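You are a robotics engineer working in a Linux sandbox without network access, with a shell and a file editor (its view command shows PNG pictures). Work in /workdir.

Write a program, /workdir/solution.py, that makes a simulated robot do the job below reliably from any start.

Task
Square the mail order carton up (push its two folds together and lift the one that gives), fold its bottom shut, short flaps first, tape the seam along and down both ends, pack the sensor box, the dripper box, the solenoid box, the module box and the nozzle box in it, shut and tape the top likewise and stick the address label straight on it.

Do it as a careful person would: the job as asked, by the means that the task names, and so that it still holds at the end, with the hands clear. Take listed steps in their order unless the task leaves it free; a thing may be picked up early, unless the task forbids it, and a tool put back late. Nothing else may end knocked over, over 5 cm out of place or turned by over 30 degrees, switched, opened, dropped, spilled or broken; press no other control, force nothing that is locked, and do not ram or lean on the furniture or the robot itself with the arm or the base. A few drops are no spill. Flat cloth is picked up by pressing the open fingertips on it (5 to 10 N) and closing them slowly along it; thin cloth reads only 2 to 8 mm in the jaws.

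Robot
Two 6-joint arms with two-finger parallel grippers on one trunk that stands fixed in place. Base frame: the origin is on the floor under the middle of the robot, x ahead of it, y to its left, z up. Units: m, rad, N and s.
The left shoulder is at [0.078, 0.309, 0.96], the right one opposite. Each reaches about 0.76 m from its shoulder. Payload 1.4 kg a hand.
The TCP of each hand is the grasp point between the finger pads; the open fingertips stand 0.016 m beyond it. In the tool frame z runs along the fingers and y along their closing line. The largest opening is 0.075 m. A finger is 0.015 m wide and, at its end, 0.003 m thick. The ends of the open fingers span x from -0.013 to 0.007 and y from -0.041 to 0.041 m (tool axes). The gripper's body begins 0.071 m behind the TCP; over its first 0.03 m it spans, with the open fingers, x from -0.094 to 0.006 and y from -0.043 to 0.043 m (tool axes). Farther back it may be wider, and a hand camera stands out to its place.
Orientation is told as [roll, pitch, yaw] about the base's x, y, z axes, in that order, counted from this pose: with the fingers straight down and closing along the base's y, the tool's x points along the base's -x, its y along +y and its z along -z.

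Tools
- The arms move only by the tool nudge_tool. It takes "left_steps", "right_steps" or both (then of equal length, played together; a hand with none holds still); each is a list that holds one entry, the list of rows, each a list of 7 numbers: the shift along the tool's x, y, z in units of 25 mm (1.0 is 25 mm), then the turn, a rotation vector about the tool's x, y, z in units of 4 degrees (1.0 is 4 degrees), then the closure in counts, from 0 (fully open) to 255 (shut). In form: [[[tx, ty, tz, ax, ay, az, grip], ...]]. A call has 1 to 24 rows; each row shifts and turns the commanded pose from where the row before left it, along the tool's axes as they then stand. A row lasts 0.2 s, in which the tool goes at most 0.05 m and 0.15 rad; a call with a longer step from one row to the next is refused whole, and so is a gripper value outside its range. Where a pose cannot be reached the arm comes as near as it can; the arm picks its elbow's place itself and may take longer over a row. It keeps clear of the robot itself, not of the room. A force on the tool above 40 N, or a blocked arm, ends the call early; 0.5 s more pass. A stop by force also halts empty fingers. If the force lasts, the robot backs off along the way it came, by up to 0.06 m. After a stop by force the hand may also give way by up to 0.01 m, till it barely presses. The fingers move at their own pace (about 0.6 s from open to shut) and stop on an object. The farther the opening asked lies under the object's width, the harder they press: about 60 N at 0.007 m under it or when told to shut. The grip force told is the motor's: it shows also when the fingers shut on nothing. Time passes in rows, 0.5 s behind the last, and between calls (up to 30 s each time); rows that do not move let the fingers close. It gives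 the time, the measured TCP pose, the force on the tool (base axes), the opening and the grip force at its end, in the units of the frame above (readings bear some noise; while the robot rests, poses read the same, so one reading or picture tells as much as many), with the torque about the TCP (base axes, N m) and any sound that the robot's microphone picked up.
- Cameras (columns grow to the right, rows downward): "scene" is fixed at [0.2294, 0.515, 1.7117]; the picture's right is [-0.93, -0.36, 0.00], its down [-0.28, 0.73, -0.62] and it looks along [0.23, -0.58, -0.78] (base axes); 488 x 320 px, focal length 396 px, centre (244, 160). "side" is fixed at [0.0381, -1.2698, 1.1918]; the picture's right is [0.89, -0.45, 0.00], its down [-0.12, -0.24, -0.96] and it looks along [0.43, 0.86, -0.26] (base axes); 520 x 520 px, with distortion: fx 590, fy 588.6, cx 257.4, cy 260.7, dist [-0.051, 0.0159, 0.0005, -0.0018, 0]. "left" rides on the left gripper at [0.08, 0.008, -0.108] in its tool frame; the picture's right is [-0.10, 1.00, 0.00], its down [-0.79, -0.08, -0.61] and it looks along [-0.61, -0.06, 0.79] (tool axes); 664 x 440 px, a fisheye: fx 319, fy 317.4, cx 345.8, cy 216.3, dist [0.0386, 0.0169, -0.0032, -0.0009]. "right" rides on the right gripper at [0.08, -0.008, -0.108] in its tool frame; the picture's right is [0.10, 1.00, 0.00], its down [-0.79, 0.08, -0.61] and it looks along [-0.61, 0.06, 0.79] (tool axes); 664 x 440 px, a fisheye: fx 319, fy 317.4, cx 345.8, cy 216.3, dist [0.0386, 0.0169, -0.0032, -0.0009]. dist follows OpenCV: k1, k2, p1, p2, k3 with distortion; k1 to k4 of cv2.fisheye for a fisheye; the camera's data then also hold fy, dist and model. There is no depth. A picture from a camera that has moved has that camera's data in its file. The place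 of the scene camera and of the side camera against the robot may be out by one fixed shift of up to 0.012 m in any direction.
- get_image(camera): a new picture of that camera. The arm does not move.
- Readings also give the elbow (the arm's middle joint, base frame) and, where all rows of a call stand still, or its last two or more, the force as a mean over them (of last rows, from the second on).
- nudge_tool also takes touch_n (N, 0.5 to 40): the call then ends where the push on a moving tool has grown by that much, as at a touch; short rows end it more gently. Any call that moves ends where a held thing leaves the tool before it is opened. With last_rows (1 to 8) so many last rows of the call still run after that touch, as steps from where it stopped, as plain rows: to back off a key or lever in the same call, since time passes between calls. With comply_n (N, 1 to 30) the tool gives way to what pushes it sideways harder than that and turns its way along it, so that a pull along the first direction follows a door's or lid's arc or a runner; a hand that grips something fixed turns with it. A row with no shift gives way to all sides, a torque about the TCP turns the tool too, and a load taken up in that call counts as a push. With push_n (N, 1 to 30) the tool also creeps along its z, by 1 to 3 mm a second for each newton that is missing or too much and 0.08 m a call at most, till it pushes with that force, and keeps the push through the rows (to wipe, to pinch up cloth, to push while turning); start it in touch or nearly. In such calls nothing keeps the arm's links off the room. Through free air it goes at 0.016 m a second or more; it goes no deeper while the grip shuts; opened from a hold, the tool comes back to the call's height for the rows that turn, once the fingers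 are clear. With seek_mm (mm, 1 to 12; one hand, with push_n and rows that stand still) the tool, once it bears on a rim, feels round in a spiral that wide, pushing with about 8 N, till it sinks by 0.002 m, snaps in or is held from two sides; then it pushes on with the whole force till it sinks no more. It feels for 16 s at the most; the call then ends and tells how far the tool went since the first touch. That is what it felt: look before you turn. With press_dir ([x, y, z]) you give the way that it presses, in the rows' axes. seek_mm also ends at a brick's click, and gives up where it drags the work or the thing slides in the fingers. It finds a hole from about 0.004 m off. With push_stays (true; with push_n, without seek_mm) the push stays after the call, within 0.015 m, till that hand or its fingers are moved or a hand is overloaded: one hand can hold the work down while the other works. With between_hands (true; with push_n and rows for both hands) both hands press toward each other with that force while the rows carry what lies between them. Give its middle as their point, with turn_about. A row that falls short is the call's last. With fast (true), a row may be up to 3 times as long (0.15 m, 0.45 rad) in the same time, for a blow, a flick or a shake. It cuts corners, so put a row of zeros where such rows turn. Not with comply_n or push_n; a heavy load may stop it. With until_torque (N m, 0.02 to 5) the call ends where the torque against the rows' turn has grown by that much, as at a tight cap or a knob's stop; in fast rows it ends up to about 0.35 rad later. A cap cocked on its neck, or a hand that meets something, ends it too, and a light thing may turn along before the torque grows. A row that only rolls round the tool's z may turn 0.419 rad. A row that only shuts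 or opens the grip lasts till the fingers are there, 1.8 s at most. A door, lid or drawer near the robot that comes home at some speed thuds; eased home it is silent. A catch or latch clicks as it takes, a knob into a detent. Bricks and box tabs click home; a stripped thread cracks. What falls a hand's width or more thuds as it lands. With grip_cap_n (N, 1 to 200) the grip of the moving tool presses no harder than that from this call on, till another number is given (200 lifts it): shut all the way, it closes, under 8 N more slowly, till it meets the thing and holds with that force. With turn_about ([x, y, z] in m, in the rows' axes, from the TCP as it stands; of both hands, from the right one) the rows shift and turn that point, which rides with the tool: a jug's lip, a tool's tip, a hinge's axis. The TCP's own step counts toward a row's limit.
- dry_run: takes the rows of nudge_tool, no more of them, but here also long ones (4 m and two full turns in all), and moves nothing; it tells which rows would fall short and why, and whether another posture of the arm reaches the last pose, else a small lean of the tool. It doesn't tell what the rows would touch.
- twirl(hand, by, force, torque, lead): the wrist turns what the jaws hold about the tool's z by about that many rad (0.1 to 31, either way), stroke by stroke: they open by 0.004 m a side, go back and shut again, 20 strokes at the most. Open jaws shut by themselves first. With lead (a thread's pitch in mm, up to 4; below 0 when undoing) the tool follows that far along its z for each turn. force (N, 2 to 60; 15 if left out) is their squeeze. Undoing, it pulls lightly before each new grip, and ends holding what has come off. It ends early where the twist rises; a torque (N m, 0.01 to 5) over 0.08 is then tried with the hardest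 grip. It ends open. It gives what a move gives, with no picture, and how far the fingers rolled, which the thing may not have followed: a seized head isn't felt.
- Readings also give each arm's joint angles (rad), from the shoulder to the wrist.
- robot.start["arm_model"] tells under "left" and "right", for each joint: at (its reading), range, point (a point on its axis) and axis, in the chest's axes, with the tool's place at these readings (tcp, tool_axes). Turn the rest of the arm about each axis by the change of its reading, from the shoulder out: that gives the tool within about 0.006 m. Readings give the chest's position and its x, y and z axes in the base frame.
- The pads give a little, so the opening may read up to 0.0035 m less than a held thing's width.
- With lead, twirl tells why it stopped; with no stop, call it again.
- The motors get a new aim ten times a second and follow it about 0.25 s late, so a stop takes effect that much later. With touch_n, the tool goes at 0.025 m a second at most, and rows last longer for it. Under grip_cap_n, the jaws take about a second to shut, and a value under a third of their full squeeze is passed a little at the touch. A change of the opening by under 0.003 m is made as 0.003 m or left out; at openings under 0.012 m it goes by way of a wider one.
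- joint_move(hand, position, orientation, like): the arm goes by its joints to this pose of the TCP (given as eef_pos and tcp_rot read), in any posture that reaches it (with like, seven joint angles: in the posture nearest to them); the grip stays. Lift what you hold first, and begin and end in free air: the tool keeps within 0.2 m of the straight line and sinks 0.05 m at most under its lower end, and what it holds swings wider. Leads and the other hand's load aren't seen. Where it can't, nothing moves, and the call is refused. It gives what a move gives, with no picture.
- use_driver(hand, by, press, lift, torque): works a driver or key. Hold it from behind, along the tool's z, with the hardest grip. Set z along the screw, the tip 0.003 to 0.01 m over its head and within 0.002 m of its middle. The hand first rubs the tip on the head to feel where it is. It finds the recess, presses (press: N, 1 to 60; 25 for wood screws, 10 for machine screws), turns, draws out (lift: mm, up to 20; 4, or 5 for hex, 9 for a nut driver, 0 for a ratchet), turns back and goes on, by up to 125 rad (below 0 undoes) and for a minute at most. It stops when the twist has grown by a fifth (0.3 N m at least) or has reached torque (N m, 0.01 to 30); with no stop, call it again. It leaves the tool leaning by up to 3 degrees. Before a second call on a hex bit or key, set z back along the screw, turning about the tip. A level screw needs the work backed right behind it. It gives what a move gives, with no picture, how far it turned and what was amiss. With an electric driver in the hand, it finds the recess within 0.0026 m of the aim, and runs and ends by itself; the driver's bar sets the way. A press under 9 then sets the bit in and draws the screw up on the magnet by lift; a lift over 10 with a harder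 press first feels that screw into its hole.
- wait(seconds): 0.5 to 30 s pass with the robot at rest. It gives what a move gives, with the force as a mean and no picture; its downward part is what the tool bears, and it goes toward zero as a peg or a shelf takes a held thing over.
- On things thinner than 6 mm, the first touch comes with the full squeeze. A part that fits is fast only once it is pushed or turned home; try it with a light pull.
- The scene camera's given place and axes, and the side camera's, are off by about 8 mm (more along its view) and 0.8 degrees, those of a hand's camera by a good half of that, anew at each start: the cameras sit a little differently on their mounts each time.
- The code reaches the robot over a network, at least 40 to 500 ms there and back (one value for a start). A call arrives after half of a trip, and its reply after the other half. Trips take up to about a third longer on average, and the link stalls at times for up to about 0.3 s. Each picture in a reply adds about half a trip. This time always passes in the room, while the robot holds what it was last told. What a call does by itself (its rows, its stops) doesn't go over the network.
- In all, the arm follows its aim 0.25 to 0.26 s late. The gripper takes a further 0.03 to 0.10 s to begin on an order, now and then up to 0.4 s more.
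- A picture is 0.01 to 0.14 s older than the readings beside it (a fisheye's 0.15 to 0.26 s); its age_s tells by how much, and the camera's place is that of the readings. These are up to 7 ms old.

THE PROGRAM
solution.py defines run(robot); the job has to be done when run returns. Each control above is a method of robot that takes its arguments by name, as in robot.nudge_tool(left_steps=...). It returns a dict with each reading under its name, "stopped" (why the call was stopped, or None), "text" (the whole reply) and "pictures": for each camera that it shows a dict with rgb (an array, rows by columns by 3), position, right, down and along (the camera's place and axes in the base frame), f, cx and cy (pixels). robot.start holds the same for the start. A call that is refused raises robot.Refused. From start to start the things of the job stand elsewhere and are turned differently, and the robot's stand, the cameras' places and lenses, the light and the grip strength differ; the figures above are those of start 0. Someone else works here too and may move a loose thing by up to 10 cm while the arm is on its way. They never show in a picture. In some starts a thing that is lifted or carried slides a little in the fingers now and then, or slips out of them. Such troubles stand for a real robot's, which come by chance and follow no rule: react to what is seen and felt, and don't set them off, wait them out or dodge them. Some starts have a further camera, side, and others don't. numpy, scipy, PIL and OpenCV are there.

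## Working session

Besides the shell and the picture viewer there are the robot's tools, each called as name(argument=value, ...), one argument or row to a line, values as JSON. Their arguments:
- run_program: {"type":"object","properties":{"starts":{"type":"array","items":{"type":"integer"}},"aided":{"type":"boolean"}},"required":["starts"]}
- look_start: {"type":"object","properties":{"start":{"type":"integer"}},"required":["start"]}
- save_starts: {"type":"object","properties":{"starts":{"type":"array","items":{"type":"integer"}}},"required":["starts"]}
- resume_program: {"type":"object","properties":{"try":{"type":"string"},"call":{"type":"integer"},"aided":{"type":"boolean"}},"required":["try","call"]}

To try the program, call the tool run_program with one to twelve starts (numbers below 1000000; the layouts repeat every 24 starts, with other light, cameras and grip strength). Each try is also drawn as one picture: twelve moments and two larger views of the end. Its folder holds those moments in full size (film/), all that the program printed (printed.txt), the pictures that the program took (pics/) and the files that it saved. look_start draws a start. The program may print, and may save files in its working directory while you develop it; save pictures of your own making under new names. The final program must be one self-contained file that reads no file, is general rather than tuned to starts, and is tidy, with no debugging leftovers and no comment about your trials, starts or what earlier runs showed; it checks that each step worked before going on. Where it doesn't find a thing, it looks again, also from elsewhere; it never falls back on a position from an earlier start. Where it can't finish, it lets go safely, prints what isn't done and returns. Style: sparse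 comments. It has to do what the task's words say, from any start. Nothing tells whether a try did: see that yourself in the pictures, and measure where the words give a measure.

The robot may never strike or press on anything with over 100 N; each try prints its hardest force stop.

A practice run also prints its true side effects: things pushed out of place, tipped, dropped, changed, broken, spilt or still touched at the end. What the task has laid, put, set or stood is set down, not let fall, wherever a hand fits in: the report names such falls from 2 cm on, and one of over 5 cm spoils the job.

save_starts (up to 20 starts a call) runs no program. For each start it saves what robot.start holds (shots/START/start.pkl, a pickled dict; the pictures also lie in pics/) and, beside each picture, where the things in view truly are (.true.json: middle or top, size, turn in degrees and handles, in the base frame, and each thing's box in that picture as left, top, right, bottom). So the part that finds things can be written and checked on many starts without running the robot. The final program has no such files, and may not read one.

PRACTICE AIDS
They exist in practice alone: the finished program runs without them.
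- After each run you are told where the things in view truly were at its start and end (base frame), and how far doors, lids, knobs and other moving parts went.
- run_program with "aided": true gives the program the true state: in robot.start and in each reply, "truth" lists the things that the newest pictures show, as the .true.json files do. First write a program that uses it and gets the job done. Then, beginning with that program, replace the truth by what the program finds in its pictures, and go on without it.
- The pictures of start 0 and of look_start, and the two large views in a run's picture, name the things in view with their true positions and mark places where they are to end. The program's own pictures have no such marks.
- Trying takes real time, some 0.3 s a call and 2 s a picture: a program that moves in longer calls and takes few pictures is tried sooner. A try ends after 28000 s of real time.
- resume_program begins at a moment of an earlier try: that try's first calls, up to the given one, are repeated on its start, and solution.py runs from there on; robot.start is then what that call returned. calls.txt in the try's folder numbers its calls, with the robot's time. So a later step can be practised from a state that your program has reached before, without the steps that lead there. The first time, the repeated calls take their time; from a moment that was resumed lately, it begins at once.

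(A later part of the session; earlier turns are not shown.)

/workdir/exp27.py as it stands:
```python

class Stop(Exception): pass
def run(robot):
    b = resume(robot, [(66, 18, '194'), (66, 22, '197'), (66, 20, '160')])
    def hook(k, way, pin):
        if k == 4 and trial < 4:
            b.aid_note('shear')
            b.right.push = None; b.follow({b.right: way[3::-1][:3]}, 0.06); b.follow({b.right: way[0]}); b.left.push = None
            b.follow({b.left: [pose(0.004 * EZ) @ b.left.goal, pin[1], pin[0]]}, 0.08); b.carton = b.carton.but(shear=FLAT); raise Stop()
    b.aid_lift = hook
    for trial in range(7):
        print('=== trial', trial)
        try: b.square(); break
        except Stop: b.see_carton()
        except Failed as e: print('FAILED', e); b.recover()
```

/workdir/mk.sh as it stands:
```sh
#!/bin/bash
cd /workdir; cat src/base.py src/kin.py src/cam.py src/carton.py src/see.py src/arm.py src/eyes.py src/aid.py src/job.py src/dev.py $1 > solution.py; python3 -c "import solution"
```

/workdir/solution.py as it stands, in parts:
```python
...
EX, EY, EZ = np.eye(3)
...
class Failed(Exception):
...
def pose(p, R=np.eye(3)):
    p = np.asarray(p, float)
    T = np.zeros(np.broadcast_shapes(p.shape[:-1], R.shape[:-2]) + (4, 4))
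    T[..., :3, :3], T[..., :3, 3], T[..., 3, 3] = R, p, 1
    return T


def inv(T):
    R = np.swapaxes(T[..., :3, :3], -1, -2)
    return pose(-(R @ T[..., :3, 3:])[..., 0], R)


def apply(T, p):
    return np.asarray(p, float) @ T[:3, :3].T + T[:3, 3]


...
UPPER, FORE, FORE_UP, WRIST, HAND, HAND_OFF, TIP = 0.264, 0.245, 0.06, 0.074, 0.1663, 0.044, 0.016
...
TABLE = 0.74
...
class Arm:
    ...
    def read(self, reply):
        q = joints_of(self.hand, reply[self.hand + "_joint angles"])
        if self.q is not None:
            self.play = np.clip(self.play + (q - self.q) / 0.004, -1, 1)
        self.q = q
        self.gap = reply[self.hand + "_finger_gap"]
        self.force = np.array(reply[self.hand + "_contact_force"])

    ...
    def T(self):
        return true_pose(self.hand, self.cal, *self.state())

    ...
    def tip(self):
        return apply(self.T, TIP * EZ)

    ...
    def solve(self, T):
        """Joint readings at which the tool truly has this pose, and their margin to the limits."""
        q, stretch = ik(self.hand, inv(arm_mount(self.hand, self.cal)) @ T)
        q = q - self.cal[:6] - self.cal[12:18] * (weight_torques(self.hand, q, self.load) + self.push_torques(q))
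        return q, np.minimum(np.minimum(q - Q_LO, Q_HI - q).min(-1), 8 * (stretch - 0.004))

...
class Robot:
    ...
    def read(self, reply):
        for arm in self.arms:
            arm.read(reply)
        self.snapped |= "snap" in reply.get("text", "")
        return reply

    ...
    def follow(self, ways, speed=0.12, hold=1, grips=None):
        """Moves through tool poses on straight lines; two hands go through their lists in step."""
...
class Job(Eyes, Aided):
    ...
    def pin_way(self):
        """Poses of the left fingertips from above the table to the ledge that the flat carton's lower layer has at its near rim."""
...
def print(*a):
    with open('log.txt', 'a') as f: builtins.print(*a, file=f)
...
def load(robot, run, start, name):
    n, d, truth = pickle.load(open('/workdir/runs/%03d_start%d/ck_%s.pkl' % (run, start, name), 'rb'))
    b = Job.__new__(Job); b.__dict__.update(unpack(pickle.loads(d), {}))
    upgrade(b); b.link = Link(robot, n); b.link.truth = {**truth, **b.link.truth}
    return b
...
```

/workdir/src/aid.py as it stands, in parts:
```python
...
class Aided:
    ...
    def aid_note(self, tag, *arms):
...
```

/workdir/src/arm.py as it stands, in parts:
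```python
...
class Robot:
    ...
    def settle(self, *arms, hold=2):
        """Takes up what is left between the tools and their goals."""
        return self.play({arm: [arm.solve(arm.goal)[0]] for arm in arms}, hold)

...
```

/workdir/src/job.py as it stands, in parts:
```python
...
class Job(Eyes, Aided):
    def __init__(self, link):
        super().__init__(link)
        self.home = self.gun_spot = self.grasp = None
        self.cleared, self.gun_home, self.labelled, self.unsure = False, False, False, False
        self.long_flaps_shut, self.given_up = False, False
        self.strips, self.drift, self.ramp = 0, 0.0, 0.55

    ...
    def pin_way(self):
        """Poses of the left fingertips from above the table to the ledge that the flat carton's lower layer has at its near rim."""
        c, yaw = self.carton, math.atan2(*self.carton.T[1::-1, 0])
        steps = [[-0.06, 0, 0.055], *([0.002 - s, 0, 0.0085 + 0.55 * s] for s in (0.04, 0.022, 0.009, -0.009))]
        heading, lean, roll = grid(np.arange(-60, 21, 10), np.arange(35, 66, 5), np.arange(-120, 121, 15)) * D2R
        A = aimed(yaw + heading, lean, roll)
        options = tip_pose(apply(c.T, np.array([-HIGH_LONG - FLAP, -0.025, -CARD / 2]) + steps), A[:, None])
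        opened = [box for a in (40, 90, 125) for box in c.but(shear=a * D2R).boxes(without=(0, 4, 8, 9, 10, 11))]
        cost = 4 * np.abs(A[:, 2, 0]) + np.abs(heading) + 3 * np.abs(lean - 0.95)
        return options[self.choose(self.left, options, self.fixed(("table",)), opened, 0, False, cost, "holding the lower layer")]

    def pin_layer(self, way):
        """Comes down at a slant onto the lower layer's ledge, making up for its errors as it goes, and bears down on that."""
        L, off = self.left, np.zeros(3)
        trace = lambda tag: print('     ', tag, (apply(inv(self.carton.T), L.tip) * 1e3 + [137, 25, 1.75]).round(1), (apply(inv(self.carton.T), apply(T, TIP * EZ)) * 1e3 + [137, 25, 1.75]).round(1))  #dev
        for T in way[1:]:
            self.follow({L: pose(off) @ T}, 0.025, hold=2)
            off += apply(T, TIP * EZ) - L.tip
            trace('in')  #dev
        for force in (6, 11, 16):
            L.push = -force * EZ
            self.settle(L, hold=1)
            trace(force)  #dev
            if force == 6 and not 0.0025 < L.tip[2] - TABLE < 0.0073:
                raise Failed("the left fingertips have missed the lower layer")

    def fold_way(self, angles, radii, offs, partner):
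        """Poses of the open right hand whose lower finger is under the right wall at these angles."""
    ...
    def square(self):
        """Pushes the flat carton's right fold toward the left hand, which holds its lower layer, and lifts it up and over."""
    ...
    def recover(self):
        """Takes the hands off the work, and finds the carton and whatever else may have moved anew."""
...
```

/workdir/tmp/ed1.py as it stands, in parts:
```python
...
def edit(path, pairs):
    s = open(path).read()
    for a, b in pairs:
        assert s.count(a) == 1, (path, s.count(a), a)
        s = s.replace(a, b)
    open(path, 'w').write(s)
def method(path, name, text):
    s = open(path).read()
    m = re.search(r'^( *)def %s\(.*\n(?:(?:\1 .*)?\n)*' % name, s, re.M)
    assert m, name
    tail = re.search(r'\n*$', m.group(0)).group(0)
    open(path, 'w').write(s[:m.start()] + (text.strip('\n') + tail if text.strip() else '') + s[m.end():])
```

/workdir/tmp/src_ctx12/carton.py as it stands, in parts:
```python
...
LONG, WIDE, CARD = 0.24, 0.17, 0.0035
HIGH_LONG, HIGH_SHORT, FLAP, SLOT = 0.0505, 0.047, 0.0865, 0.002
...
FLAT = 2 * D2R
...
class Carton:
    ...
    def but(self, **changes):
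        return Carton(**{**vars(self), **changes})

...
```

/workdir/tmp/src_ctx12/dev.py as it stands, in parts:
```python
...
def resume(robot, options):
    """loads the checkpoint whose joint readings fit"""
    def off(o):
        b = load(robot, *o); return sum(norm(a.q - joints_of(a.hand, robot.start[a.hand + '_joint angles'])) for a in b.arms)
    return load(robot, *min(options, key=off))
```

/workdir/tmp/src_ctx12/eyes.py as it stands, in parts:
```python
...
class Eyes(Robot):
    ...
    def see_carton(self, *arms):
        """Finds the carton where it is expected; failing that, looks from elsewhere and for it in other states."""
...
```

```bash
cd /workdir && ls runs | tail -5; grep -v "TEXT\|confirm" runs/069_start*/log.txt | sed 's/ fl \[.*//' | grep -v "see_carton\|look\|fit" | cut -c1-170 | head -90; cat src/dev.py; cat src/aid.py
```

```text
066_start22
066_start23
067_start18
068_start18
069_start18
=== trial 0
   tight lifting the fold right 0.25 0.13
ramp [32. 65. 60. 60.]
      in [-41.6   3.8  26.3] [-38.   -0.   30.5]
      in [-19.2  -4.1  23. ] [-20.   -0.   20.6]
      in [-6.8  2.6 11.9] [-7.  -0.  13.5]
      in [12.4 -2.6  9.2] [11.  -0.   3.6]
      6 [12.3 -5.   9.8] [11.  -0.   3.6]
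FAILED the left fingertips have missed the lower layer
  [213] see lies 0.578 -0.277 yaw -10 sh 2
=== trial 1
   tight lifting the fold right 0.08 0.07
ramp [32. 65. 60. 60.]
      in [-41.9   3.4  26.1] [-38.   -0.   30.5]
      in [-17.   -2.7  24.3] [-20.   -0.   20.6]
      in [-7.4 -2.3 14.9] [-7.  -0.  13.5]
      in [10.8 -1.1  4.8] [11.  -0.   3.6]
      6 [10.7 -2.8  5.3] [11.  -0.   3.6]
      11 [ 9.7 -2.8  4.1] [11.  -0.   3.6]
      16 [11.  -2.7  4.4] [11.  -0.   3.6]
      lift 2.0 [ 1. -0.  1.] [-0.  0. -1.] [ 4.5 -4.7 -0.5] [ 5.2 -6.5 10.6]
      lift 2.0 [-5. -6.  1.] [ 0. -1. -0.] [  2.8 -11.7   0.6] [-4.6  5.7 20.3]
      lift 2.0 [ -2. -16.   2.] [-0.  1.  0.] [  2.3 -15.1   1.1] [ 1.8 -2.9 12.9]
      lift 12.0 [  2. -13.  -5.] [-1.  3. -2.] [  4.1 -12.9  -2.1] [-1.2  2.3 18.8]
  [235] shear lies 0.590 -0.273 yaw -10 sh 10
  [243] see lies 0.590 -0.274 yaw -10 sh 2
=== trial 2
ramp [39. 60. 55. 60.]
      in [-41.2   3.1  25.7] [-38.   -0.   30.5]
      in [-17.2  -1.8  23.3] [-20.   -0.   20.6]
      in [-8.8 -0.9 12.8] [-7.  -0.  13.5]
      in [11.6 -2.9  9.5] [11.  -0.   3.6]
      6 [11.3 -3.7  9. ] [11.  -0.   3.6]
FAILED the left fingertips have missed the lower layer
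  [263] see lies 0.600 -0.278 yaw -10 sh 2
=== trial 3
   tight lifting the fold right 0.58 0.31
ramp [41. 55. 55. 60.]
      in [-41.8   3.4  26.4] [-38.   -0.   30.5]
      in [-18.6  -3.6  22.9] [-20.   -0.   20.6]
      in [-6.8  1.7 11.9] [-7.  -0.  13.5]
      in [11.6 -4.  12.1] [11.  -0.   3.6]
      6 [11.  -5.2 10.6] [11.  -0.   3.6]
FAILED the left fingertips have missed the lower layer
  [283] see lies 0.610 -0.283 yaw -11 sh 2
  [288] see lies 0.609 -0.283 yaw -11 sh 2
=== trial 4
   tight lifting the fold right 0.53 0.13
ramp [46. 55. 50. 75.]
      in [-43.2   3.1  23.3] [-38.   -0.   30.5]
      in [-16.   -3.2  26.4] [-20.   -0.   20.6]
      in [-9.2  1.8 10. ] [-7.  -0.  13.5]
      in [14.3 -6.1 13.7] [11.  -0.   3.6]
      6 [12.9 -5.6 10.9] [11.  -0.   3.6]
FAILED the left fingertips have missed the lower layer
  [310] see lies 0.621 -0.291 yaw -12 sh 2
=== trial 5
   tight lifting the fold right 0.59 0.31
ramp [50. 45. 50. 75.]
      in [-40.9   1.3  25.4] [-38.   -0.   30.5]
      in [-18.4  -1.8  23.9] [-20.   -0.   20.6]
      in [-6.7 -0.3 12.7] [-7.  -0.  13.5]
      in [11.7 -4.3 13. ] [11.  -0.   3.6]
      6 [11.8 -5.5 12.5] [11.  -0.   3.6]
FAILED the left fingertips have missed the lower layer
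  [329] see lies 0.631 -0.296 yaw -12 sh 2
=== trial 6
ramp [53. 40. 50. 75.]
      in [-40.3  -0.2  27.1] [-38.   -0.   30.5]
      in [-19.9  -1.3  21.9] [-20.   -0.   20.6]
      in [-6.2  0.4 14.4] [-7.  -0.  13.5]
      in [13.5 -5.  12.1] [11.  -0.   3.6]
      6 [13.  -5.2 10.7] [11.  -0.   3.6]
FAILED the left fingertips have missed the lower layer
  [349] see lies 0.643 -0.304 yaw -13 sh 2


import pickle, os, time
np.set_printoptions(precision=3, suppress=True, linewidth=200)
import builtins
def print(*a):
    with open('log.txt', 'a') as f: builtins.print(*a, file=f)
class Link:
    def __init__(self, robot, n=0):
        self.robot, self.n, self.start, self.Refused = robot, n, robot.start, robot.Refused
        self.truth, self.fresh, self.t, self.known = {}, {}, 0, set(); self.aided = 'truth' in robot.start
        self.note(robot.start)
    def note(self, r):
        for t in r.get('truth', []) or []:
            self.truth[t['name'].replace('mail order ', '')] = self.fresh[t['name'].replace('mail order ', '')] = t
    def __getattr__(self, name):
        def call(**kw):
            r = getattr(self.robot, name)(**kw)
            self.n += 1; self.last = r; self.t = r.get('time_s', self.t)
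            if name == 'get_image': self.note(r)
            else: self.fresh = {}
            for line in r['text'].split('\n'):
                key = ''.join(ch for ch in line if ch.isalpha())[:40]
                if 'heard' in line: print('      [%d] %s' % (self.n, line))
                elif key not in self.known and not line.startswith(('left_', 'right_', 'chest', 'time_s')) and name != 'get_image': self.known.add(key); print('      [%d] TEXT %s' % (self.n, line[:250]))
            return r
        return call

def save(b, name):
    d = {k: v for k, v in b.__dict__.items() if k not in ('link', 'last_fit')}
    pickle.dump((b.link.n, pack(d), b.link.truth), open('ck_%s.pkl' % name, 'wb'))
def pack(d):
    import io
    class P(pickle.Pickler):
        def reducer_override(self, o):
            if type(o).__name__ in ('Arm', 'Carton', 'View'): return (dict, ([('_cls', type(o).__name__)] + list(o.__dict__.items()),))
            return NotImplemented
    f = io.BytesIO(); P(f).dump(d); return f.getvalue()
def unpack(o, memo):
    if isinstance(o, dict) and '_cls' in o:
        if id(o) not in memo:
            x = memo[id(o)] = object.__new__(globals()[o['_cls']]); x.__dict__.update({k: unpack(v, memo) for k, v in o.items() if k != '_cls'})
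        return memo[id(o)]
    if isinstance(o, dict): return {k: unpack(v, memo) for k, v in o.items()}
    if isinstance(o, (list, tuple)): return type(o)(unpack(v, memo) for v in o)
    return o
def upgrade(b):
    taped = b.__dict__.pop('taped', None); fresh = Job(type('L', (), {'start': pickle.load(open('/workdir/shots/0/start.pkl', 'rb'))}))
    if taped is not None and b.carton: b.carton = Carton(b.carton.T, b.carton.shear, b.carton.flaps, taped)
    for k, v in vars(fresh).items(): b.__dict__.setdefault(k, v)
    for a, f in zip(b.arms, fresh.arms):
        for k, v in vars(f).items(): a.__dict__.setdefault(k, v)
def load(robot, run, start, name):
    n, d, truth = pickle.load(open('/workdir/runs/%03d_start%d/ck_%s.pkl' % (run, start, name), 'rb'))
    b = Job.__new__(Job); b.__dict__.update(unpack(pickle.loads(d), {}))
    upgrade(b); b.link = Link(robot, n); b.link.truth = {**truth, **b.link.truth}
    return b
def guarded(b):
    import traceback
    try: b.work()
    except Exception: print(traceback.format_exc())
    print('END t %.0f cpu %.0f taped %d packed %d gun %d label %d' % (b.link.t, time.process_time(), b.taped, len(b.packed), b.gun_home, b.labelled))
def pics(b,tag,cams=('side',)):
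    for c in cams:
        r=b.link.get_image(camera=c); cv2.imwrite('%s_%s.png'%(tag,c),r['pictures'][c]['rgb'][...,::-1])
def errs(b):
    for a in b.arms:
        if a.hand[0] in getattr(b, 'shown', 'lr'): print('     ', a.hand[0], 'err mm', ((a.T - a.goal)[:3, 3] * 1e3).round(0), 'deg', (logr(a.T[:3, :3] @ a.goal[:3, :3].T) / D2R).round(0), 'F', a.force, 'gap', a.gap)
def felt(a):
    pts, axes, T = chain(a.hand, a.q)
    J = np.cross(axes, apply(T, a.point) - pts)
    tau = STIFF * (a.q_cmd - a.leads[a.way, np.arange(6)] - a.q) - (weight_torques(a.hand, a.q, a.load) - weight_torques(a.hand, a.q)) * -1
    w = np.array([1, .5, .6, 3, 4, 4.])
    return np.linalg.lstsq(J * w[:, None], tau * w, rcond=None)[0]
def peek(b,arm,target,eye_dir,dist,tag):
    """points the hand's camera at a target from a direction"""
    d=unit(eye_dir); roll,j1,j2=grid(np.arange(-180,180,15)*D2R,(-0.3,0,0.3),(-0.5,-0.25,0))
    up=np.array([-d[1],d[0],0.]); C=pose(np.array(target)+d*dist,frame(-d,x=up)@rz(roll)@ry(j1)@rx(j2))
    T=C@inv(arm.mount); k=b.choose(arm,T[:,None],b.everything(),cost=abs(j1)+abs(j2))
    b.reach(arm,T[k]); r=b.link.get_image(camera=arm.hand); cv2.imwrite(tag+'.png',r['pictures'][arm.hand]['rgb'][...,::-1])

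def record(b,shot,pic,spheres,reply):
    p={k:v for k,v in pic.items() if k!='rgb'}; c=b.carton
    d=dict(n=b.link.n,t=b.link.t,name=shot.name,pic=p,png=cv2.imencode('.png',pic['rgb'])[1],T=shot.T,spheres=spheres,tint=shot.tint,truth=reply.get('truth'),
           tag=getattr(b,'tag',''),carton=c and (c.T,c.shear,c.flaps.copy()),states={a.hand:a.state() for a in b.arms},goals={a.hand:a.goal for a in b.arms},tools={a.hand:a.T for a in b.arms},things=dict(b.things),holds=[a.holds for a in b.arms],grasp=getattr(b,'grasp',None),gaps=[a.gap for a in b.arms])
    with open('shots.pkl','ab') as f: pickle.dump(d,f)

def aim_of(arm, reply):
    pts, axes, T = chain(arm.hand, arm.q)
    tau = (np.cross(axes, T[:3, 3] - pts) * reply[arm.hand + '_contact_force']).sum(-1) + axes @ reply[arm.hand + '_moment']
    return arm.q - tau / STIFF
def resume(robot, options):
    """loads the checkpoint whose joint readings fit"""
    def off(o):
        b = load(robot, *o); return sum(norm(a.q - joints_of(a.hand, robot.start[a.hand + '_joint angles'])) for a in b.arms)
    return load(robot, *min(options, key=off))


GOT = []
def truth_carton(seen, guess, G):
    c = guess.but(); got = set()
    for n, t in seen.items():
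        w = n.split()
        if w[0] != 'carton' or 'now' not in t: continue
        if w[2] == 'wall': c.shear = (180 - t['now'] if w[1] == 'back' else t['now']) * D2R
        else: c.flaps[int(w[2] == 'top'), WALLS.index(w[1])] = t['now'] * D2R; got.add((int(w[2] == 'top'), WALLS.index(w[1])))
    idx, P = ([0], [seen['carton']['centre']]) if 'carton' in seen else ([], [])
    for n, t in seen.items():
        w = n.split()
        if w[0] == 'carton' and 'now' in t:
            idx.append(WALLS.index(w[1]) + {'wall': 0, 'bottom': 4, 'top': 8}[w[2]]); P.append(t['centre'])
    if len(idx) < 4: return None
    loc = c.but(T=np.eye(4)).plates()[0][idx, :3, 3]; P = np.array(P)
    R = Rot.align_vectors(P - P.mean(0), loc - loc.mean(0))[0].as_matrix()
    c.T = G @ pose(P.mean(0) - R @ loc.mean(0), R); GOT[:] = got
    return c
def level(c):
    """the true carton, set level on its nearest face; and its tilt"""
    R = c.T[:3, :3]; k = np.argmax(np.abs(R[2])); v = R[:, k] * np.sign(R[2, k]); a = np.cross(v, EZ); tilt = math.asin(norm(a))
    if tilt > 0.15: return c, tilt
    M = pose(c.middle[:3, 3]); d = c.but(T=M @ pose(np.zeros(3), rotv(a)) @ inv(M) @ c.T)
    low = min(P[2, 3] - np.abs(P[2, :3]) @ half for P, half in d.boxes())
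    if not d.stands: low = min(P[2, 3] - np.abs(P[2, :3]) @ half for P, half in d.boxes()[:4])
    return d.but(T=pose((TABLE - low) * EZ) @ d.T), tilt
def carton_error(c, t):
    d = (c.middle - t.middle)[:3, 3] * 1e3; a = logr(c.T[:3, :3] @ t.T[:3, :3].T) / D2R
    return norm(d[:2]), norm(a), (c.shear - t.shear) / D2R, ((c.flaps - t.flaps)[t.upper] / D2R).round().astype(int)
def say(c):
    m = c.middle; k = 1 if c.stands else 0
    return '%s %.3f %.3f yaw %.0f sh %.0f fl %s %s' % (('lies', 'up%d' % c.upper)[c.stands], *m[:2, 3], wrap(math.atan2(m[1, k], m[0, k]) / D2R, 180), c.shear / D2R, *(c.flaps / D2R).round().astype(int))
NAMES = {'gun': 'red tape gun', 'feeder': 'address label', **{n: n + ' box' for n in BOXES}}
class Aided:
    """compares with the true state, and puts it in place of finds that are far off"""
    override = False
    def aid_frame(self):
        t = truth_carton(self.link.truth, self.carton, np.eye(4))
        self.G = self.carton.T @ inv(level(t)[0].T) if t else np.eye(4)
    def aid_lift(self, *a): pass
    def aid_step(self, words):
        self.tag = words; save(self, str(self.link.n)); print('[%d %.0fs] == %s' % (self.link.n, self.link.t, words))
    def aid_carton(self, c, share, how):
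        if not self.link.aided:
            print('  [%d] %s %.2f %s' % (self.link.n, how, share, say(c))); return c, share
        t = truth_carton(self.link.fresh, self.carton, self.G)
        if t is None or (how == 'see' and t.stands and len({g for g in GOT if g[0] == t.upper}) < 4):
            self.link.get_image(camera='side' if 'side' in self.link.start['pictures'] else 'scene'); t = truth_carton(self.link.fresh, self.carton, self.G)
        if t is None: print('  no truth'); return c, share
        t, tilt = level(t); e = carton_error(c, t)
        bad = e[0] > 5 or e[1] > 2.5 or abs(e[2]) > 4 or share < 0.65 or (how == 'see' and t.stands and np.abs(e[3]).max() > 8)
        print('  [%d] %s %s%s | share %.2f err %.0f mm %.1f deg sh %.0f %s%s' % (self.link.n, how, say(t), ' TILT %.0f' % (tilt / D2R) * (tilt > 0.04), share, *e, ' BAD' * bool(bad)))
        with open('finds.pkl', 'ab') as f: pickle.dump((self.link.n, how, (t.T, t.shear, t.flaps), (c.T, c.shear, c.flaps), share), f)
        return (t.but(), 1.0) if bad and self.override else (c, share)
    def aid_thing(self, name, T, half, share, old=None):
        t = self.link.fresh.get(NAMES.get(name)) or (old is None and self.link.truth.get(NAMES.get(name)))
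        if not t: print('  [%d] %s %.2f %s' % (self.link.n, name, share, T[:2, 3])); return T, half, share
        Q = self.G @ pose(t['centre'], rz((t['yaw'] + 90 * (name == 'feeder')) * D2R))
        if name in BOXES and Q[:3, 0] @ (T if old is None else old)[:3, 0] < 0: Q = Q @ pose(np.zeros(3), rz(math.pi))
        d, a = apart(T, Q); bad = d > 0.009 or a > 0.12 or share < 0.45
        print('  [%d] %s %s %s | share %.2f err %.0f mm %.0f deg%s%s' % (self.link.n, 'seek' if old is None else 'glance', name, Q[:3, 3], share, d * 1e3, a / D2R, ' BAD' * bool(bad), '' if old is None else ' moved %.0f' % (apart(Q, old)[0] * 1e3)))
        return (Q, self.things[name][1], 1.0) if bad and self.override and old is not None else (T, half, share)
    def aid_note(self, tag, *arms):
        if not self.link.aided: return
        keep, self.tag = self.tag, tag; self.shoot(*arms, 'scene'); self.tag = keep
        t = truth_carton(self.link.fresh, self.carton, self.G); out = say(t) if t and not arms else ''
        for arm in self.arms:
            h = self.link.fresh.get(NAMES.get({'label': 'feeder'}.get(arm.holds, arm.holds)))
            if h: out += ' %s off %s' % (arm.holds, (1e3 * (apply(inv(arm.T), apply(self.G, h['centre'])) - (inv(self.grasp)[:3, 3] if arm.holds != 'label' else 0))).round())
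        if tag == 'packed': out = ' '.join('%s %s' % (n[:3], (1e3 * apply(inv(self.slot(n, self.carton)), apply(self.G, h['centre']))).round()) for n in self.packed if (h := self.link.fresh.get(NAMES[n])))
        print('  [%d] %s %s' % (self.link.n, tag, out))
```

```bash
cd /workdir && grep -H "^pin" runs/06[3-6]_start*/log.txt | sed 's/runs\///; s/\/log.txt//' | cut -c1-80 | head -60; cat > tmp/jac.py <<'E'
exec(open('/workdir/solution.py').read())
from builtins import print
class R: start=pickle.load(open('/workdir/shots/18/start.pkl','rb')); Refused=Exception
for s,ck in ((18,'194'),(22,'197'),(20,'160')):
    b=load(R,66,s,ck); w=b.pin_way(); T=w[-2]; L=b.left
    q=L.solve(T)[0]; print(s,q,T[:3,2],T[:3,1], b.carton.T[:2,3])
    for d in (b.carton.T[:3,0],EZ): print('   ',(L.solve(pose(0.01*d)@T)[0]-q)*1e3)
E
cd tmp && python3 jac.py
```

```text
066_start12:pin 0.0021 0.0038 0.006 [-127.  -24.    4.]
066_start14:pin 0.0025 0.0024 0.006 [-127.  -25.    3.]
066_start14:pin 0.0027 0.0023 0.006 [-126.  -27.    3.]
066_start15:pin 0.0013 0.0045 0.006 [-126.  -24.    4.]
066_start16:pin 0.0015 0.0019 0.006 [-127.  -26.    2.]
066_start17:pin 0.0013 0.0029 0.006 [-126.  -27.    2.]
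066_start17:pin 0.0016 0.0027 0.006 [-126.  -26.    3.]
066_start18:pin 0.0014 0.0048 0.006 [-126.  -27.    4.]
066_start18:pin 0.0029 0.0014 0.006 [-128.  -25.    3.]
066_start18:pin 0.0012 0.0036 0.0075 [-126.  -26.    3.]
066_start18:pin 0.0026 -0.0006 0.0075 [-129.  -25.    0.]
066_start18:pin 0.0019 0.0114 0.009 [-123.  -26.   12.]
066_start18:pin 0.0017 0.0094 0.0075 [-125.  -30.    9.]
066_start18:pin 0.001 0.0022 0.006 [-126.  -24.    1.]
066_start19:pin 0.0016 0.0032 0.006 [-127.  -27.    3.]
066_start19:pin 0.0031 0.0007 0.006 [-128.  -25.    2.]
066_start19:pin 0.0011 0.0039 0.0075 [-129.  -28.    3.]
066_start20:pin 0.0011 0.0049 0.006 [-126.  -27.    4.]
066_start20:pin 0.0022 0.0031 0.006 [-124.  -28.    4.]
066_start21:pin 0.0009 0.0076 0.006 [-127.  -28.    7.]
066_start21:pin 0.0004 0.0038 0.0045000000000000005 [-129.  -29.    3.]
066_start22:pin 0.0023 -0.0001 0.006 [-131.  -24.    1.]
066_start22:pin 0.0021 0.0071 0.0075 [-127.  -28.    7.]
066_start22:pin 0.002 0.0029 0.0075 [-130.  -29.    3.]
066_start22:pin 0.0025 0.0034 0.0075 [-127.  -24.    4.]
066_start22:pin 0.003 0.0018 0.0075 [-128.  -27.    3.]
066_start22:pin 0.0016 0.0039 0.0075 [-128.  -27.    4.]
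066_start22:pin 0.0027 0.003 0.0075 [-128.  -27.    4.]
066_start23:pin 0.0007 0.0034 0.006 [-127.  -23.    2.]
18 [-1.17   1.2   -0.399 -1.6   -0.681  1.055] [ 0.774 -0.267 -0.574] [ 0.542 -0.187  0.819] [ 0.582 -0.186]
    [ 15.778  21.615 -44.499  14.342  10.877  14.205]
    [  0.355 -25.705   8.554  16.961   0.244   0.323]
22 [-1.     1.088 -0.074 -1.936 -0.317 -1.796] [ 0.688 -0.445 -0.574] [-0.482  0.311 -0.819] [ 0.569 -0.24 ]
    [ 14.096  20.871 -46.896  22.864  11.125   9.229]
    [  0.242 -27.815   8.345  19.409   0.19    0.159]
20 [-1.127  1.153 -0.331 -1.571 -0.419  1.117] [ 0.657 -0.394 -0.643] [ 0.551 -0.331  0.766] [ 0.565 -0.209]
    [ 15.272  22.718 -47.299  19.459  10.677  12.036]
    [  0.315 -24.724   5.602  19.007   0.22    0.25 ]
```

```bash
cd /workdir && cat tmp/ed1.py | head -30 && cat > tmp/e14a.py <<'E'
from ed1 import *
J='/workdir/src/job.py'
edit(J,[("steps = [[-0.06, 0, 0.055], *([0.002 - s, 0, 0.0085 + 0.55 * s] for s in (0.04, 0.022, 0.009, -0.009))]",
"steps = [[-0.07, 0, 0.055], [-0.054, 0, 0.013], *([x, 0, 0.0078] for x in (-0.04, -0.028, -0.017, -0.007, 0.008)), [0.012, 0, 0.004]]")])
method(J,'pin_layer','''    def pin_layer(self, way):
        """Comes in level between the flat carton's layers, making up for its errors as it goes, and bears down on the lower one."""
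        L, off = self.left, np.zeros(3)
        trace = lambda tag: print('     ', tag, (apply(inv(self.carton.T), L.tip) * 1e3 + [137, 25, 1.75]).round(1))  #dev
        self.follow({L: way[1]}, 0.05)
        for T in way[2:-1]:
            self.follow({L: pose(off) @ T}, 0.03, hold=2)
            off += 0.7 * (apply(T, TIP * EZ) - L.tip)
            trace('in')  #dev
        for force in (6, 11, 16):
            L.push = -force * EZ
            self.follow({L: pose(off) @ way[-1]}, 0.01)
            trace(force)  #dev
            if force == 6 and not 0.003 < L.tip[2] - TABLE < 0.0073:
                raise Failed("the left fingertips have missed the lower layer")
''')
E
cd tmp && python3 e14a.py && cd .. && ./mk.sh exp27.py && python3 -c "
import ast;ast.parse(open('solution.py').read())"
```

```text
import re
def edit(path, pairs):
    s = open(path).read()
    for a, b in pairs:
        assert s.count(a) == 1, (path, s.count(a), a)
        s = s.replace(a, b)
    open(path, 'w').write(s)
def method(path, name, text):
    s = open(path).read()
    m = re.search(r'^( *)def %s\(.*\n(?:(?:\1 .*)?\n)*' % name, s, re.M)
    assert m, name
    tail = re.search(r'\n*$', m.group(0)).group(0)
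    open(path, 'w').write(s[:m.start()] + (text.strip('\n') + tail if text.strip() else '') + s[m.end():])
```

resume_program(
  try="066_start18",
  call=194,
  aided=true,
)

```text
start 18: the program ran to its end; ended at 536 s after 148 calls; force stops 0; side effects: none; picture: runs/070_start18/film.png
truly, at the start (base frame, m): mail order carton middle [0.47, -0.139, 0.742], turned -77.0 degrees; sensor box middle [0.545, 0.096, 0.76], turned 113.0 degrees; mail order carton inside top [0.427, -0.15, 0.828], turned -77.0 degrees; dripper box middle [0.435, 0.074, 0.757], turned -86.0 degrees; solenoid box middle [0.42, 0.277, 0.76], turned -65.0 degrees; module box middle [0.389, 0.173, 0.756], turned -164.0 degrees; nozzle box middle [0.558, 0.22, 0.755], turned 19.0 degrees; address label middle [0.684, 0.197, 0.815], turned -114.0 degrees; mail order carton left bottom flap middle [0.375, -0.126, 0.749], turned to 0.0 degrees (shut 90.0, open 0.0); mail order carton front bottom flap middle [0.379, -0.161, 0.742], turned to 0.0 degrees (shut 90.0, open 0.0); mail order carton left wall middle [0.462, -0.105, 0.749], turned to 2.0 degrees (shut 90.0, open 0.0); mail order carton back bottom flap middle [0.418, -0.326, 0.752], turned to 0.0 degrees (shut 90.0, open 0.0); mail order carton left top flap middle [0.55, -0.085, 0.749], turned to 0.0 degrees (shut 90.0, open 0.0); mail order carton front top flap middle [0.562, -0.118, 0.742], turned to 0.0 degrees (shut 90.0, open 0.0); mail order carton back wall middle [0.509, -0.305, 0.752], turned to 178.0 degrees (shut 90.0, open 0.0); mail order carton back top flap middle [0.6, -0.283, 0.752], turned to 0.0 degrees (shut 90.0, open 0.0)
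truly, at the end (base frame, m): mail order carton middle [0.622, -0.163, 0.742], turned -99.0 degrees; sensor box middle [0.545, 0.096, 0.76], turned 113.0 degrees; mail order carton inside top [0.578, -0.156, 0.829], turned -99.0 degrees; dripper box middle [0.524, 0.299, 0.757], turned -28.0 degrees; solenoid box middle [0.42, 0.277, 0.76], turned -65.0 degrees; module box middle [0.47, 0.455, 0.756], turned -131.0 degrees; nozzle box middle [0.573, 0.404, 0.755], turned 11.0 degrees; address label middle [0.684, 0.197, 0.815], turned -114.0 degrees; mail order carton back bottom flap middle [0.529, -0.15, 0.915], turned to 0.4 degrees (shut 90.0, open 0.0); mail order carton left bottom flap middle [0.553, -0.029, 0.829], turned to -0.8 degrees (shut 90.0, open 0.0); mail order carton left wall middle [0.641, -0.044, 0.829], turned to 89.2 degrees (shut 90.0, open 0.0); mail order carton back wall middle [0.621, -0.165, 0.915], turned to 90.8 degrees (shut 90.0, open 0.0); mail order carton left top flap middle [0.73, -0.059, 0.829], turned to 0.0 degrees (shut 90.0, open 0.0); mail order carton right bottom flap middle [0.513, -0.27, 0.828], turned to -0.1 degrees (shut 90.0, open 0.0); mail order carton back top flap middle [0.714, -0.181, 0.915], turned to 0.0 degrees (shut 90.0, open 0.0); mail order carton right wall middle [0.602, -0.285, 0.829], turned to 89.2 degrees (shut 90.0, open 0.0)
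truly, parts that move: mail order carton left bottom flap turns from 90 (shut) to 0 (open) degrees: 0 at the start, -1.4 to 0.4 on the way, -0.8 at the end; mail order carton front bottom flap turns from 90 (shut) to 0 (open) degrees: 0 at the start, -0.1 to 0 on the way, -0 at the end; mail order carton left wall turns from 90 (shut) to 0 (open) degrees: 2 at the start, 2 to 89.2 on the way, 89.2 at the end; mail order carton back bottom flap turns from 90 (shut) to 0 (open) degrees: 0 at the start, 0 to 0.4 on the way, 0.4 at the end; mail order carton left top flap turns from 90 (shut) to 0 (open) degrees: 0 at the start, 0 to 0 on the way, 0 at the end; mail order carton front top flap turns from 90 (shut) to 0 (open) degrees: 0 at the start, 0 to 0.1 on the way, 0 at the end; mail order carton back wall turns from 90 (shut) to 0 (open) degrees: 178 at the start, 46.2 to 178 on the way, 90.8 at the end; mail order carton back top flap turns from 90 (shut) to 0 (open) degrees: 0 at the start, 0 to 0 on the way, 0 at the end
```

```bash
cd /workdir && grep -v "TEXT\|confirm" runs/070_start*/log.txt | sed 's/ fl \[.*//' | cut -c1-170 | head -100
```

```text
=== trial 0
   tight lifting the fold right 0.25 0.13
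ramp [32. 65. 60. 60.]
      in [-42.2   3.7   0.7]
      in [-28.3  -2.4  11.8]
      in [-15.2  -0.9   9.6]
      in [-7.3 -0.4  8.8]
      in [ 7.1 -2.6  9.3]
      6 [ 5.1 -3.5  2.4]
FAILED the left fingertips have missed the lower layer
  [217] see lies 0.576 -0.275 yaw -10 sh 2
=== trial 1
   tight lifting the fold right 0.07 0.08
ramp [32. 65. 60. 60.]
      in [-42.4   3.7   5. ]
      in [-27.4  -2.7   9.2]
      in [-15.7  -0.4   7.7]
      in [-7.   0.1  7.7]
      in [ 7.2 -1.9  9.2]
      6 [ 7.5 -4.2  8.7]
FAILED the left fingertips have missed the lower layer
  [240] see lies 0.581 -0.277 yaw -10 sh 2
=== trial 2
   tight lifting the fold right 0.01 0.08
ramp [32. 65. 60. 60.]
      in [-42.6   0.    3.7]
      in [-26.8  -1.5   8.8]
      in [-16.4   0.7   7.9]
      in [-6.4 -0.   9.2]
      in [ 4.7 -1.3  5.9]
      6 [ 9.8 -3.7  5.7]
      11 [10.2 -2.2  6. ]
      16 [ 7.3 -1.8  1.9]
      lift 2.0 [ 0. -2. -0.] [ 2. -1.  4.] [-2.   2.1  4.5] [ 1.  -2.1 11.3]
      lift 2.0 [-3. -4.  1.] [ 0. -0.  0.] [  5.2 -10.    1.2] [-5.1  4.2 22.4]
      lift 2.0 [ -0. -10.   1.] [ 4. -1.  5.] [  2.4 -13.    0.3] [-1.4  1.  11.8]
      lift 12.0 [ 1. -3. -6.] [ 3. -1.  4.] [ 4.7 -9.9 -3.1] [ 0.2 -0.8 10.9]
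  [265] shear lies 0.592 -0.261 yaw -10 sh 10
  [273] see lies 0.593 -0.262 yaw -10 sh 2
=== trial 3
ramp [39. 60. 55. 60.]
      in [-42.    2.4   4.4]
      in [-26.2  -1.3   9.8]
      in [-17.5  -0.3   6.5]
      in [-6.4  0.4  8.4]
      in [ 6.2 -2.5  7.8]
      6 [ 9.4 -3.   4.1]
      11 [10.2 -4.3  6.9]
      16 [ 8.2 -4.3  4.1]
      lift 2.0 [-1. -0. -0.] [1. 1. 1.] [-3.4  2.7  4.1] [ 2.  -6.4 10.8]
      lift 2.0 [-5. -9.  1.] [-0.  1. -1.] [ 3.2 -9.3  3.4] [-5.9  2.6 20.5]
      lift 2.0 [ -4. -20.   1.] [2. 2. 1.] [  0.3 -14.1   4. ] [-1.6  1.1 12.1]
      lift 12.0 [ -0. -17. -11.] [2. 2. 0.] [  3.5 -11.8  -4.2] [-4.3  4.3 20. ]
  [296] shear lies 0.600 -0.258 yaw -10 sh 7
  [304] see lies 0.601 -0.258 yaw -10 sh 2
=== trial 4
ramp [34. 60. 60. 60.]
      in [-41.5   2.6   4.3]
      in [-28.   -2.4   8.3]
      in [-15.3   0.8   8.4]
      in [-7.4 -1.2  7.9]
      in [ 6.4 -0.9  7.8]
      6 [ 8.9 -3.6  4. ]
      11 [ 9.3 -3.4  4.7]
      16 [ 6.8 -2.8  1.7]
      lift 2.0 [ 1. -1. -0.] [ 3. -1.  4.] [ 4.4 -6.5  1. ] [-0.3 -1.4 11.3]
      lift 2.0 [ -2. -10.   1.] [ 3. -0.  4.] [ 2.6 -8.8  2.5] [-2.   0.  11.4]
      lift 2.0 [ -4. -16.   2.] [ 3. -0.  4.] [  1.7 -13.2   3. ] [-2.8  4.3 11.9]
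      lift 12.0 [ -1. -12.  -9.] [1. 3. 3.] [  4.6 -11.2  -4. ] [ 0.2 -2.2 12.5]
      lift 25.0 [  1. -10.  -7.] [2. 1. 3.] [ 3.6 -9.3 -1.8] [-6.9  8.4 20.3]
      lift 40.0 [ 2. -7. -0.] [2. 0. 4.] [ 5.4 -9.1 -0.3] [ 2.3 -3.  11.9]
      lift 55.0 [-0. -5. -9.] [3. 1. 3.] [ 6.3 -7.8 -2.1] [-6.3  5.9 20.8]
      lift 75.0 [  3. -10.  -6.] [5. 3. 4.] [ 5.6 -5.7 -0.9] [-0.5 -3.  12.8]
      lift 95.0 [ 3. -7. -3.] [5. 2. 3.] [ 7.1 -4.7 -1.2] [-0.6 -2.9 12.3]
      lift 115.0 [ 3. -5.  3.] [5. 2. 3.] [ 0.9 -1.2  3. ] [ 0.3 -2.6 12.6]
      lift 127.0 [ 4. -4.  4.] [4. 2. 3.] [ 0.2 -1.6  2.9] [ 0.3 -3.2 12.9]
      lift 138.0 [ 4. -4.  6.] [4. 2. 3.] [ 0.8 -2.   2.7] [ 0.1 -3.1 12.9]
  [342] see lies 0.625 -0.170 yaw -9 sh 89
```

```bash
cd /workdir && cat > tmp/e14b.py <<'E'
from ed1 import *
J='/workdir/src/job.py'
edit(J,[("steps = [[-0.07, 0, 0.055], [-0.054, 0, 0.013], *([x, 0, 0.0078] for x in (-0.04, -0.028, -0.017, -0.007, 0.008)), [0.012, 0, 0.004]]",
"steps = np.array([(-70, 0, 55), (-54, 0, 15), (-40, 0, 11), (-28, 0, 6), (-17, 0, 4.5), (-7, 0, 4), (2, 0, 4), (11, 0, 8.3), (17, 0, 4)]) / 1000"),
("np.array([-HIGH_LONG - FLAP, -0.025, -CARD / 2])","np.array([-HIGH_LONG - FLAP, self.pin_y, -CARD / 2])"),
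("self.strips, self.drift, self.ramp = 0, 0.0, 0.55","self.strips, self.drift, self.ramp, self.pin_y = 0, 0.0, 0.55, -0.068")])
method(J,'pin_layer','''    def pin_layer(self, way):
        """Works the left fingertips in between the flat carton's layers, making up for their errors on the way, and bears down."""
        L, off = self.left, np.zeros(3)
        trace = lambda tag: print('     ', tag, (apply(inv(self.carton.T), L.tip) * 1e3 + [137, -self.pin_y * 1e3, 1.75]).round(1), L.force)  #dev
        self.follow({L: way[1]}, 0.05)
        for k, T in enumerate(way[2:]):
            self.follow({L: pose(off) @ T}, 0.03, hold=2)
            off += 0.7 * (apply(T, TIP * EZ) - L.tip) * (k < 5)
            trace('in')  #dev
        self.aid_note('in', L)  #dev
        for force in (6, 11, 16):
            L.push = -force * EZ
            self.settle(L, hold=1)
            trace(force)  #dev
''')
E
cd tmp && python3 e14b.py && cd .. && for s in 12 13 14 15 16 17 18 19 20 21 22 23; do echo -n "$s: "; grep -m1 "== .*squar" runs/066_start$s/log.txt; echo; done | grep -v "^$"; cat > exp27.py <<'E'

class Stop(Exception): pass
def run(robot):
    import glob, re
    options = [(66, s, m.group(1)) for s in range(12, 24) if (m := re.search(r'\[(\d+) \d+s\] == .*squar', open('/workdir/runs/066_start%d/log.txt' % s).read()))]
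    b = resume(robot, options)
    def hook(k, way, pin):
        if k == 4 and trial < 5:
            b.aid_note('shear')
            b.right.push = None; b.follow({b.right: way[3::-1][:3]}, 0.06); b.follow({b.right: way[0]}); b.left.push = None
            b.follow({b.left: [pose(0.004 * EZ) @ b.left.goal, pin[1], pin[0]]}, 0.08); b.carton = b.carton.but(shear=FLAT); raise Stop()
    b.aid_lift = hook
    for trial in range(7):
        print('=== trial', trial)
        try: b.square(); break
        except Stop: b.see_carton()
        except Failed as e: print('FAILED', e); b.recover()
E
./mk.sh exp27.py
```

```text
12: [223 347s] == square the carton up
13: 
14: [198 338s] == square the carton up
15: [173 278s] == square the carton up
16: [235 342s] == square the carton up
17: [183 319s] == square the carton up
18: [194 295s] == square the carton up
19: [198 324s] == square the carton up
20: [160 254s] == square the carton up
21: [191 360s] == square the carton up
22: [197 319s] == square the carton up
23: [197 331s] == square the carton up
```

resume_program(
  try="066_start18",
  call=194,
  aided=true,
)

```text
start 18: the program ran to its end; ended at 645 s after 246 calls; force stops 0; side effects: none; picture: runs/071_start18/film.png
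truly, at the start (base frame, m): mail order carton middle [0.47, -0.139, 0.742], turned -77.0 degrees; sensor box middle [0.545, 0.096, 0.76], turned 113.0 degrees; mail order carton inside top [0.427, -0.15, 0.828], turned -77.0 degrees; dripper box middle [0.435, 0.074, 0.757], turned -86.0 degrees; solenoid box middle [0.42, 0.277, 0.76], turned -65.0 degrees; module box middle [0.389, 0.173, 0.756], turned -164.0 degrees; nozzle box middle [0.558, 0.22, 0.755], turned 19.0 degrees; address label middle [0.684, 0.197, 0.815], turned -114.0 degrees; mail order carton left bottom flap middle [0.375, -0.126, 0.749], turned to 0.0 degrees (shut 90.0, open 0.0); mail order carton front bottom flap middle [0.379, -0.161, 0.742], turned to 0.0 degrees (shut 90.0, open 0.0); mail order carton left wall middle [0.462, -0.105, 0.749], turned to 2.0 degrees (shut 90.0, open 0.0); mail order carton back bottom flap middle [0.418, -0.326, 0.752], turned to 0.0 degrees (shut 90.0, open 0.0); mail order carton left top flap middle [0.55, -0.085, 0.749], turned to 0.0 degrees (shut 90.0, open 0.0); mail order carton front top flap middle [0.562, -0.118, 0.742], turned to 0.0 degrees (shut 90.0, open 0.0); mail order carton back wall middle [0.509, -0.305, 0.752], turned to 178.0 degrees (shut 90.0, open 0.0); mail order carton back top flap middle [0.6, -0.283, 0.752], turned to 0.0 degrees (shut 90.0, open 0.0)
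truly, at the end (base frame, m): mail order carton middle [0.696, -0.016, 0.742], turned -117.0 degrees; sensor box middle [0.544, 0.097, 0.76], turned 112.0 degrees; mail order carton inside top [0.657, 0.004, 0.829], turned -117.0 degrees; dripper box middle [0.524, 0.299, 0.757], turned -28.0 degrees; solenoid box middle [0.42, 0.277, 0.76], turned -65.0 degrees; module box middle [0.47, 0.455, 0.756], turned -131.0 degrees; nozzle box middle [0.573, 0.404, 0.755], turned 11.0 degrees; address label middle [0.686, 0.198, 0.815], turned -112.0 degrees; mail order carton left bottom flap middle [0.638, 0.067, 0.788], turned to 1.5 degrees (shut 90.0, open 0.0); mail order carton back bottom flap middle [0.546, -0.103, 0.833], turned to -0.8 degrees (shut 90.0, open 0.0); label feeder middle [0.71, 0.188, 0.777], turned -112.0 degrees; mail order carton left wall middle [0.719, 0.026, 0.789], turned to 30.7 degrees (shut 90.0, open 0.0); mail order carton back wall middle [0.629, -0.146, 0.832], turned to 149.3 degrees (shut 90.0, open 0.0); mail order carton right bottom flap middle [0.527, -0.147, 0.786], turned to 0.7 degrees (shut 90.0, open 0.0); mail order carton front bottom flap middle [0.613, 0.027, 0.742], turned to -0.2 degrees (shut 90.0, open 0.0); mail order carton right wall middle [0.607, -0.189, 0.786], turned to 30.7 degrees (shut 90.0, open 0.0)
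truly, parts that move: mail order carton left bottom flap turns from 90 (shut) to 0 (open) degrees: 0 at the start, 0 to 1.5 on the way, 1.5 at the end; mail order carton front bottom flap turns from 90 (shut) to 0 (open) degrees: 0 at the start, -1.8 to 1.1 on the way, -0.2 at the end; mail order carton left wall turns from 90 (shut) to 0 (open) degrees: 2 at the start, 2 to 63.7 on the way, 30.7 at the end; mail order carton back bottom flap turns from 90 (shut) to 0 (open) degrees: 0 at the start, -1.2 to 0.4 on the way, -0.8 at the end; mail order carton left top flap turns from 90 (shut) to 0 (open) degrees: 0 at the start, -0.8 to 0.1 on the way, -0.8 at the end; mail order carton front top flap turns from 90 (shut) to 0 (open) degrees: 0 at the start, 0 to 0.8 on the way, 0.8 at the end; mail order carton back wall turns from 90 (shut) to 0 (open) degrees: 178 at the start, 87.2 to 178 on the way, 149.3 at the end; mail order carton back top flap turns from 90 (shut) to 0 (open) degrees: 0 at the start, -0.2 to 0.1 on the way, -0.1 at the end
```

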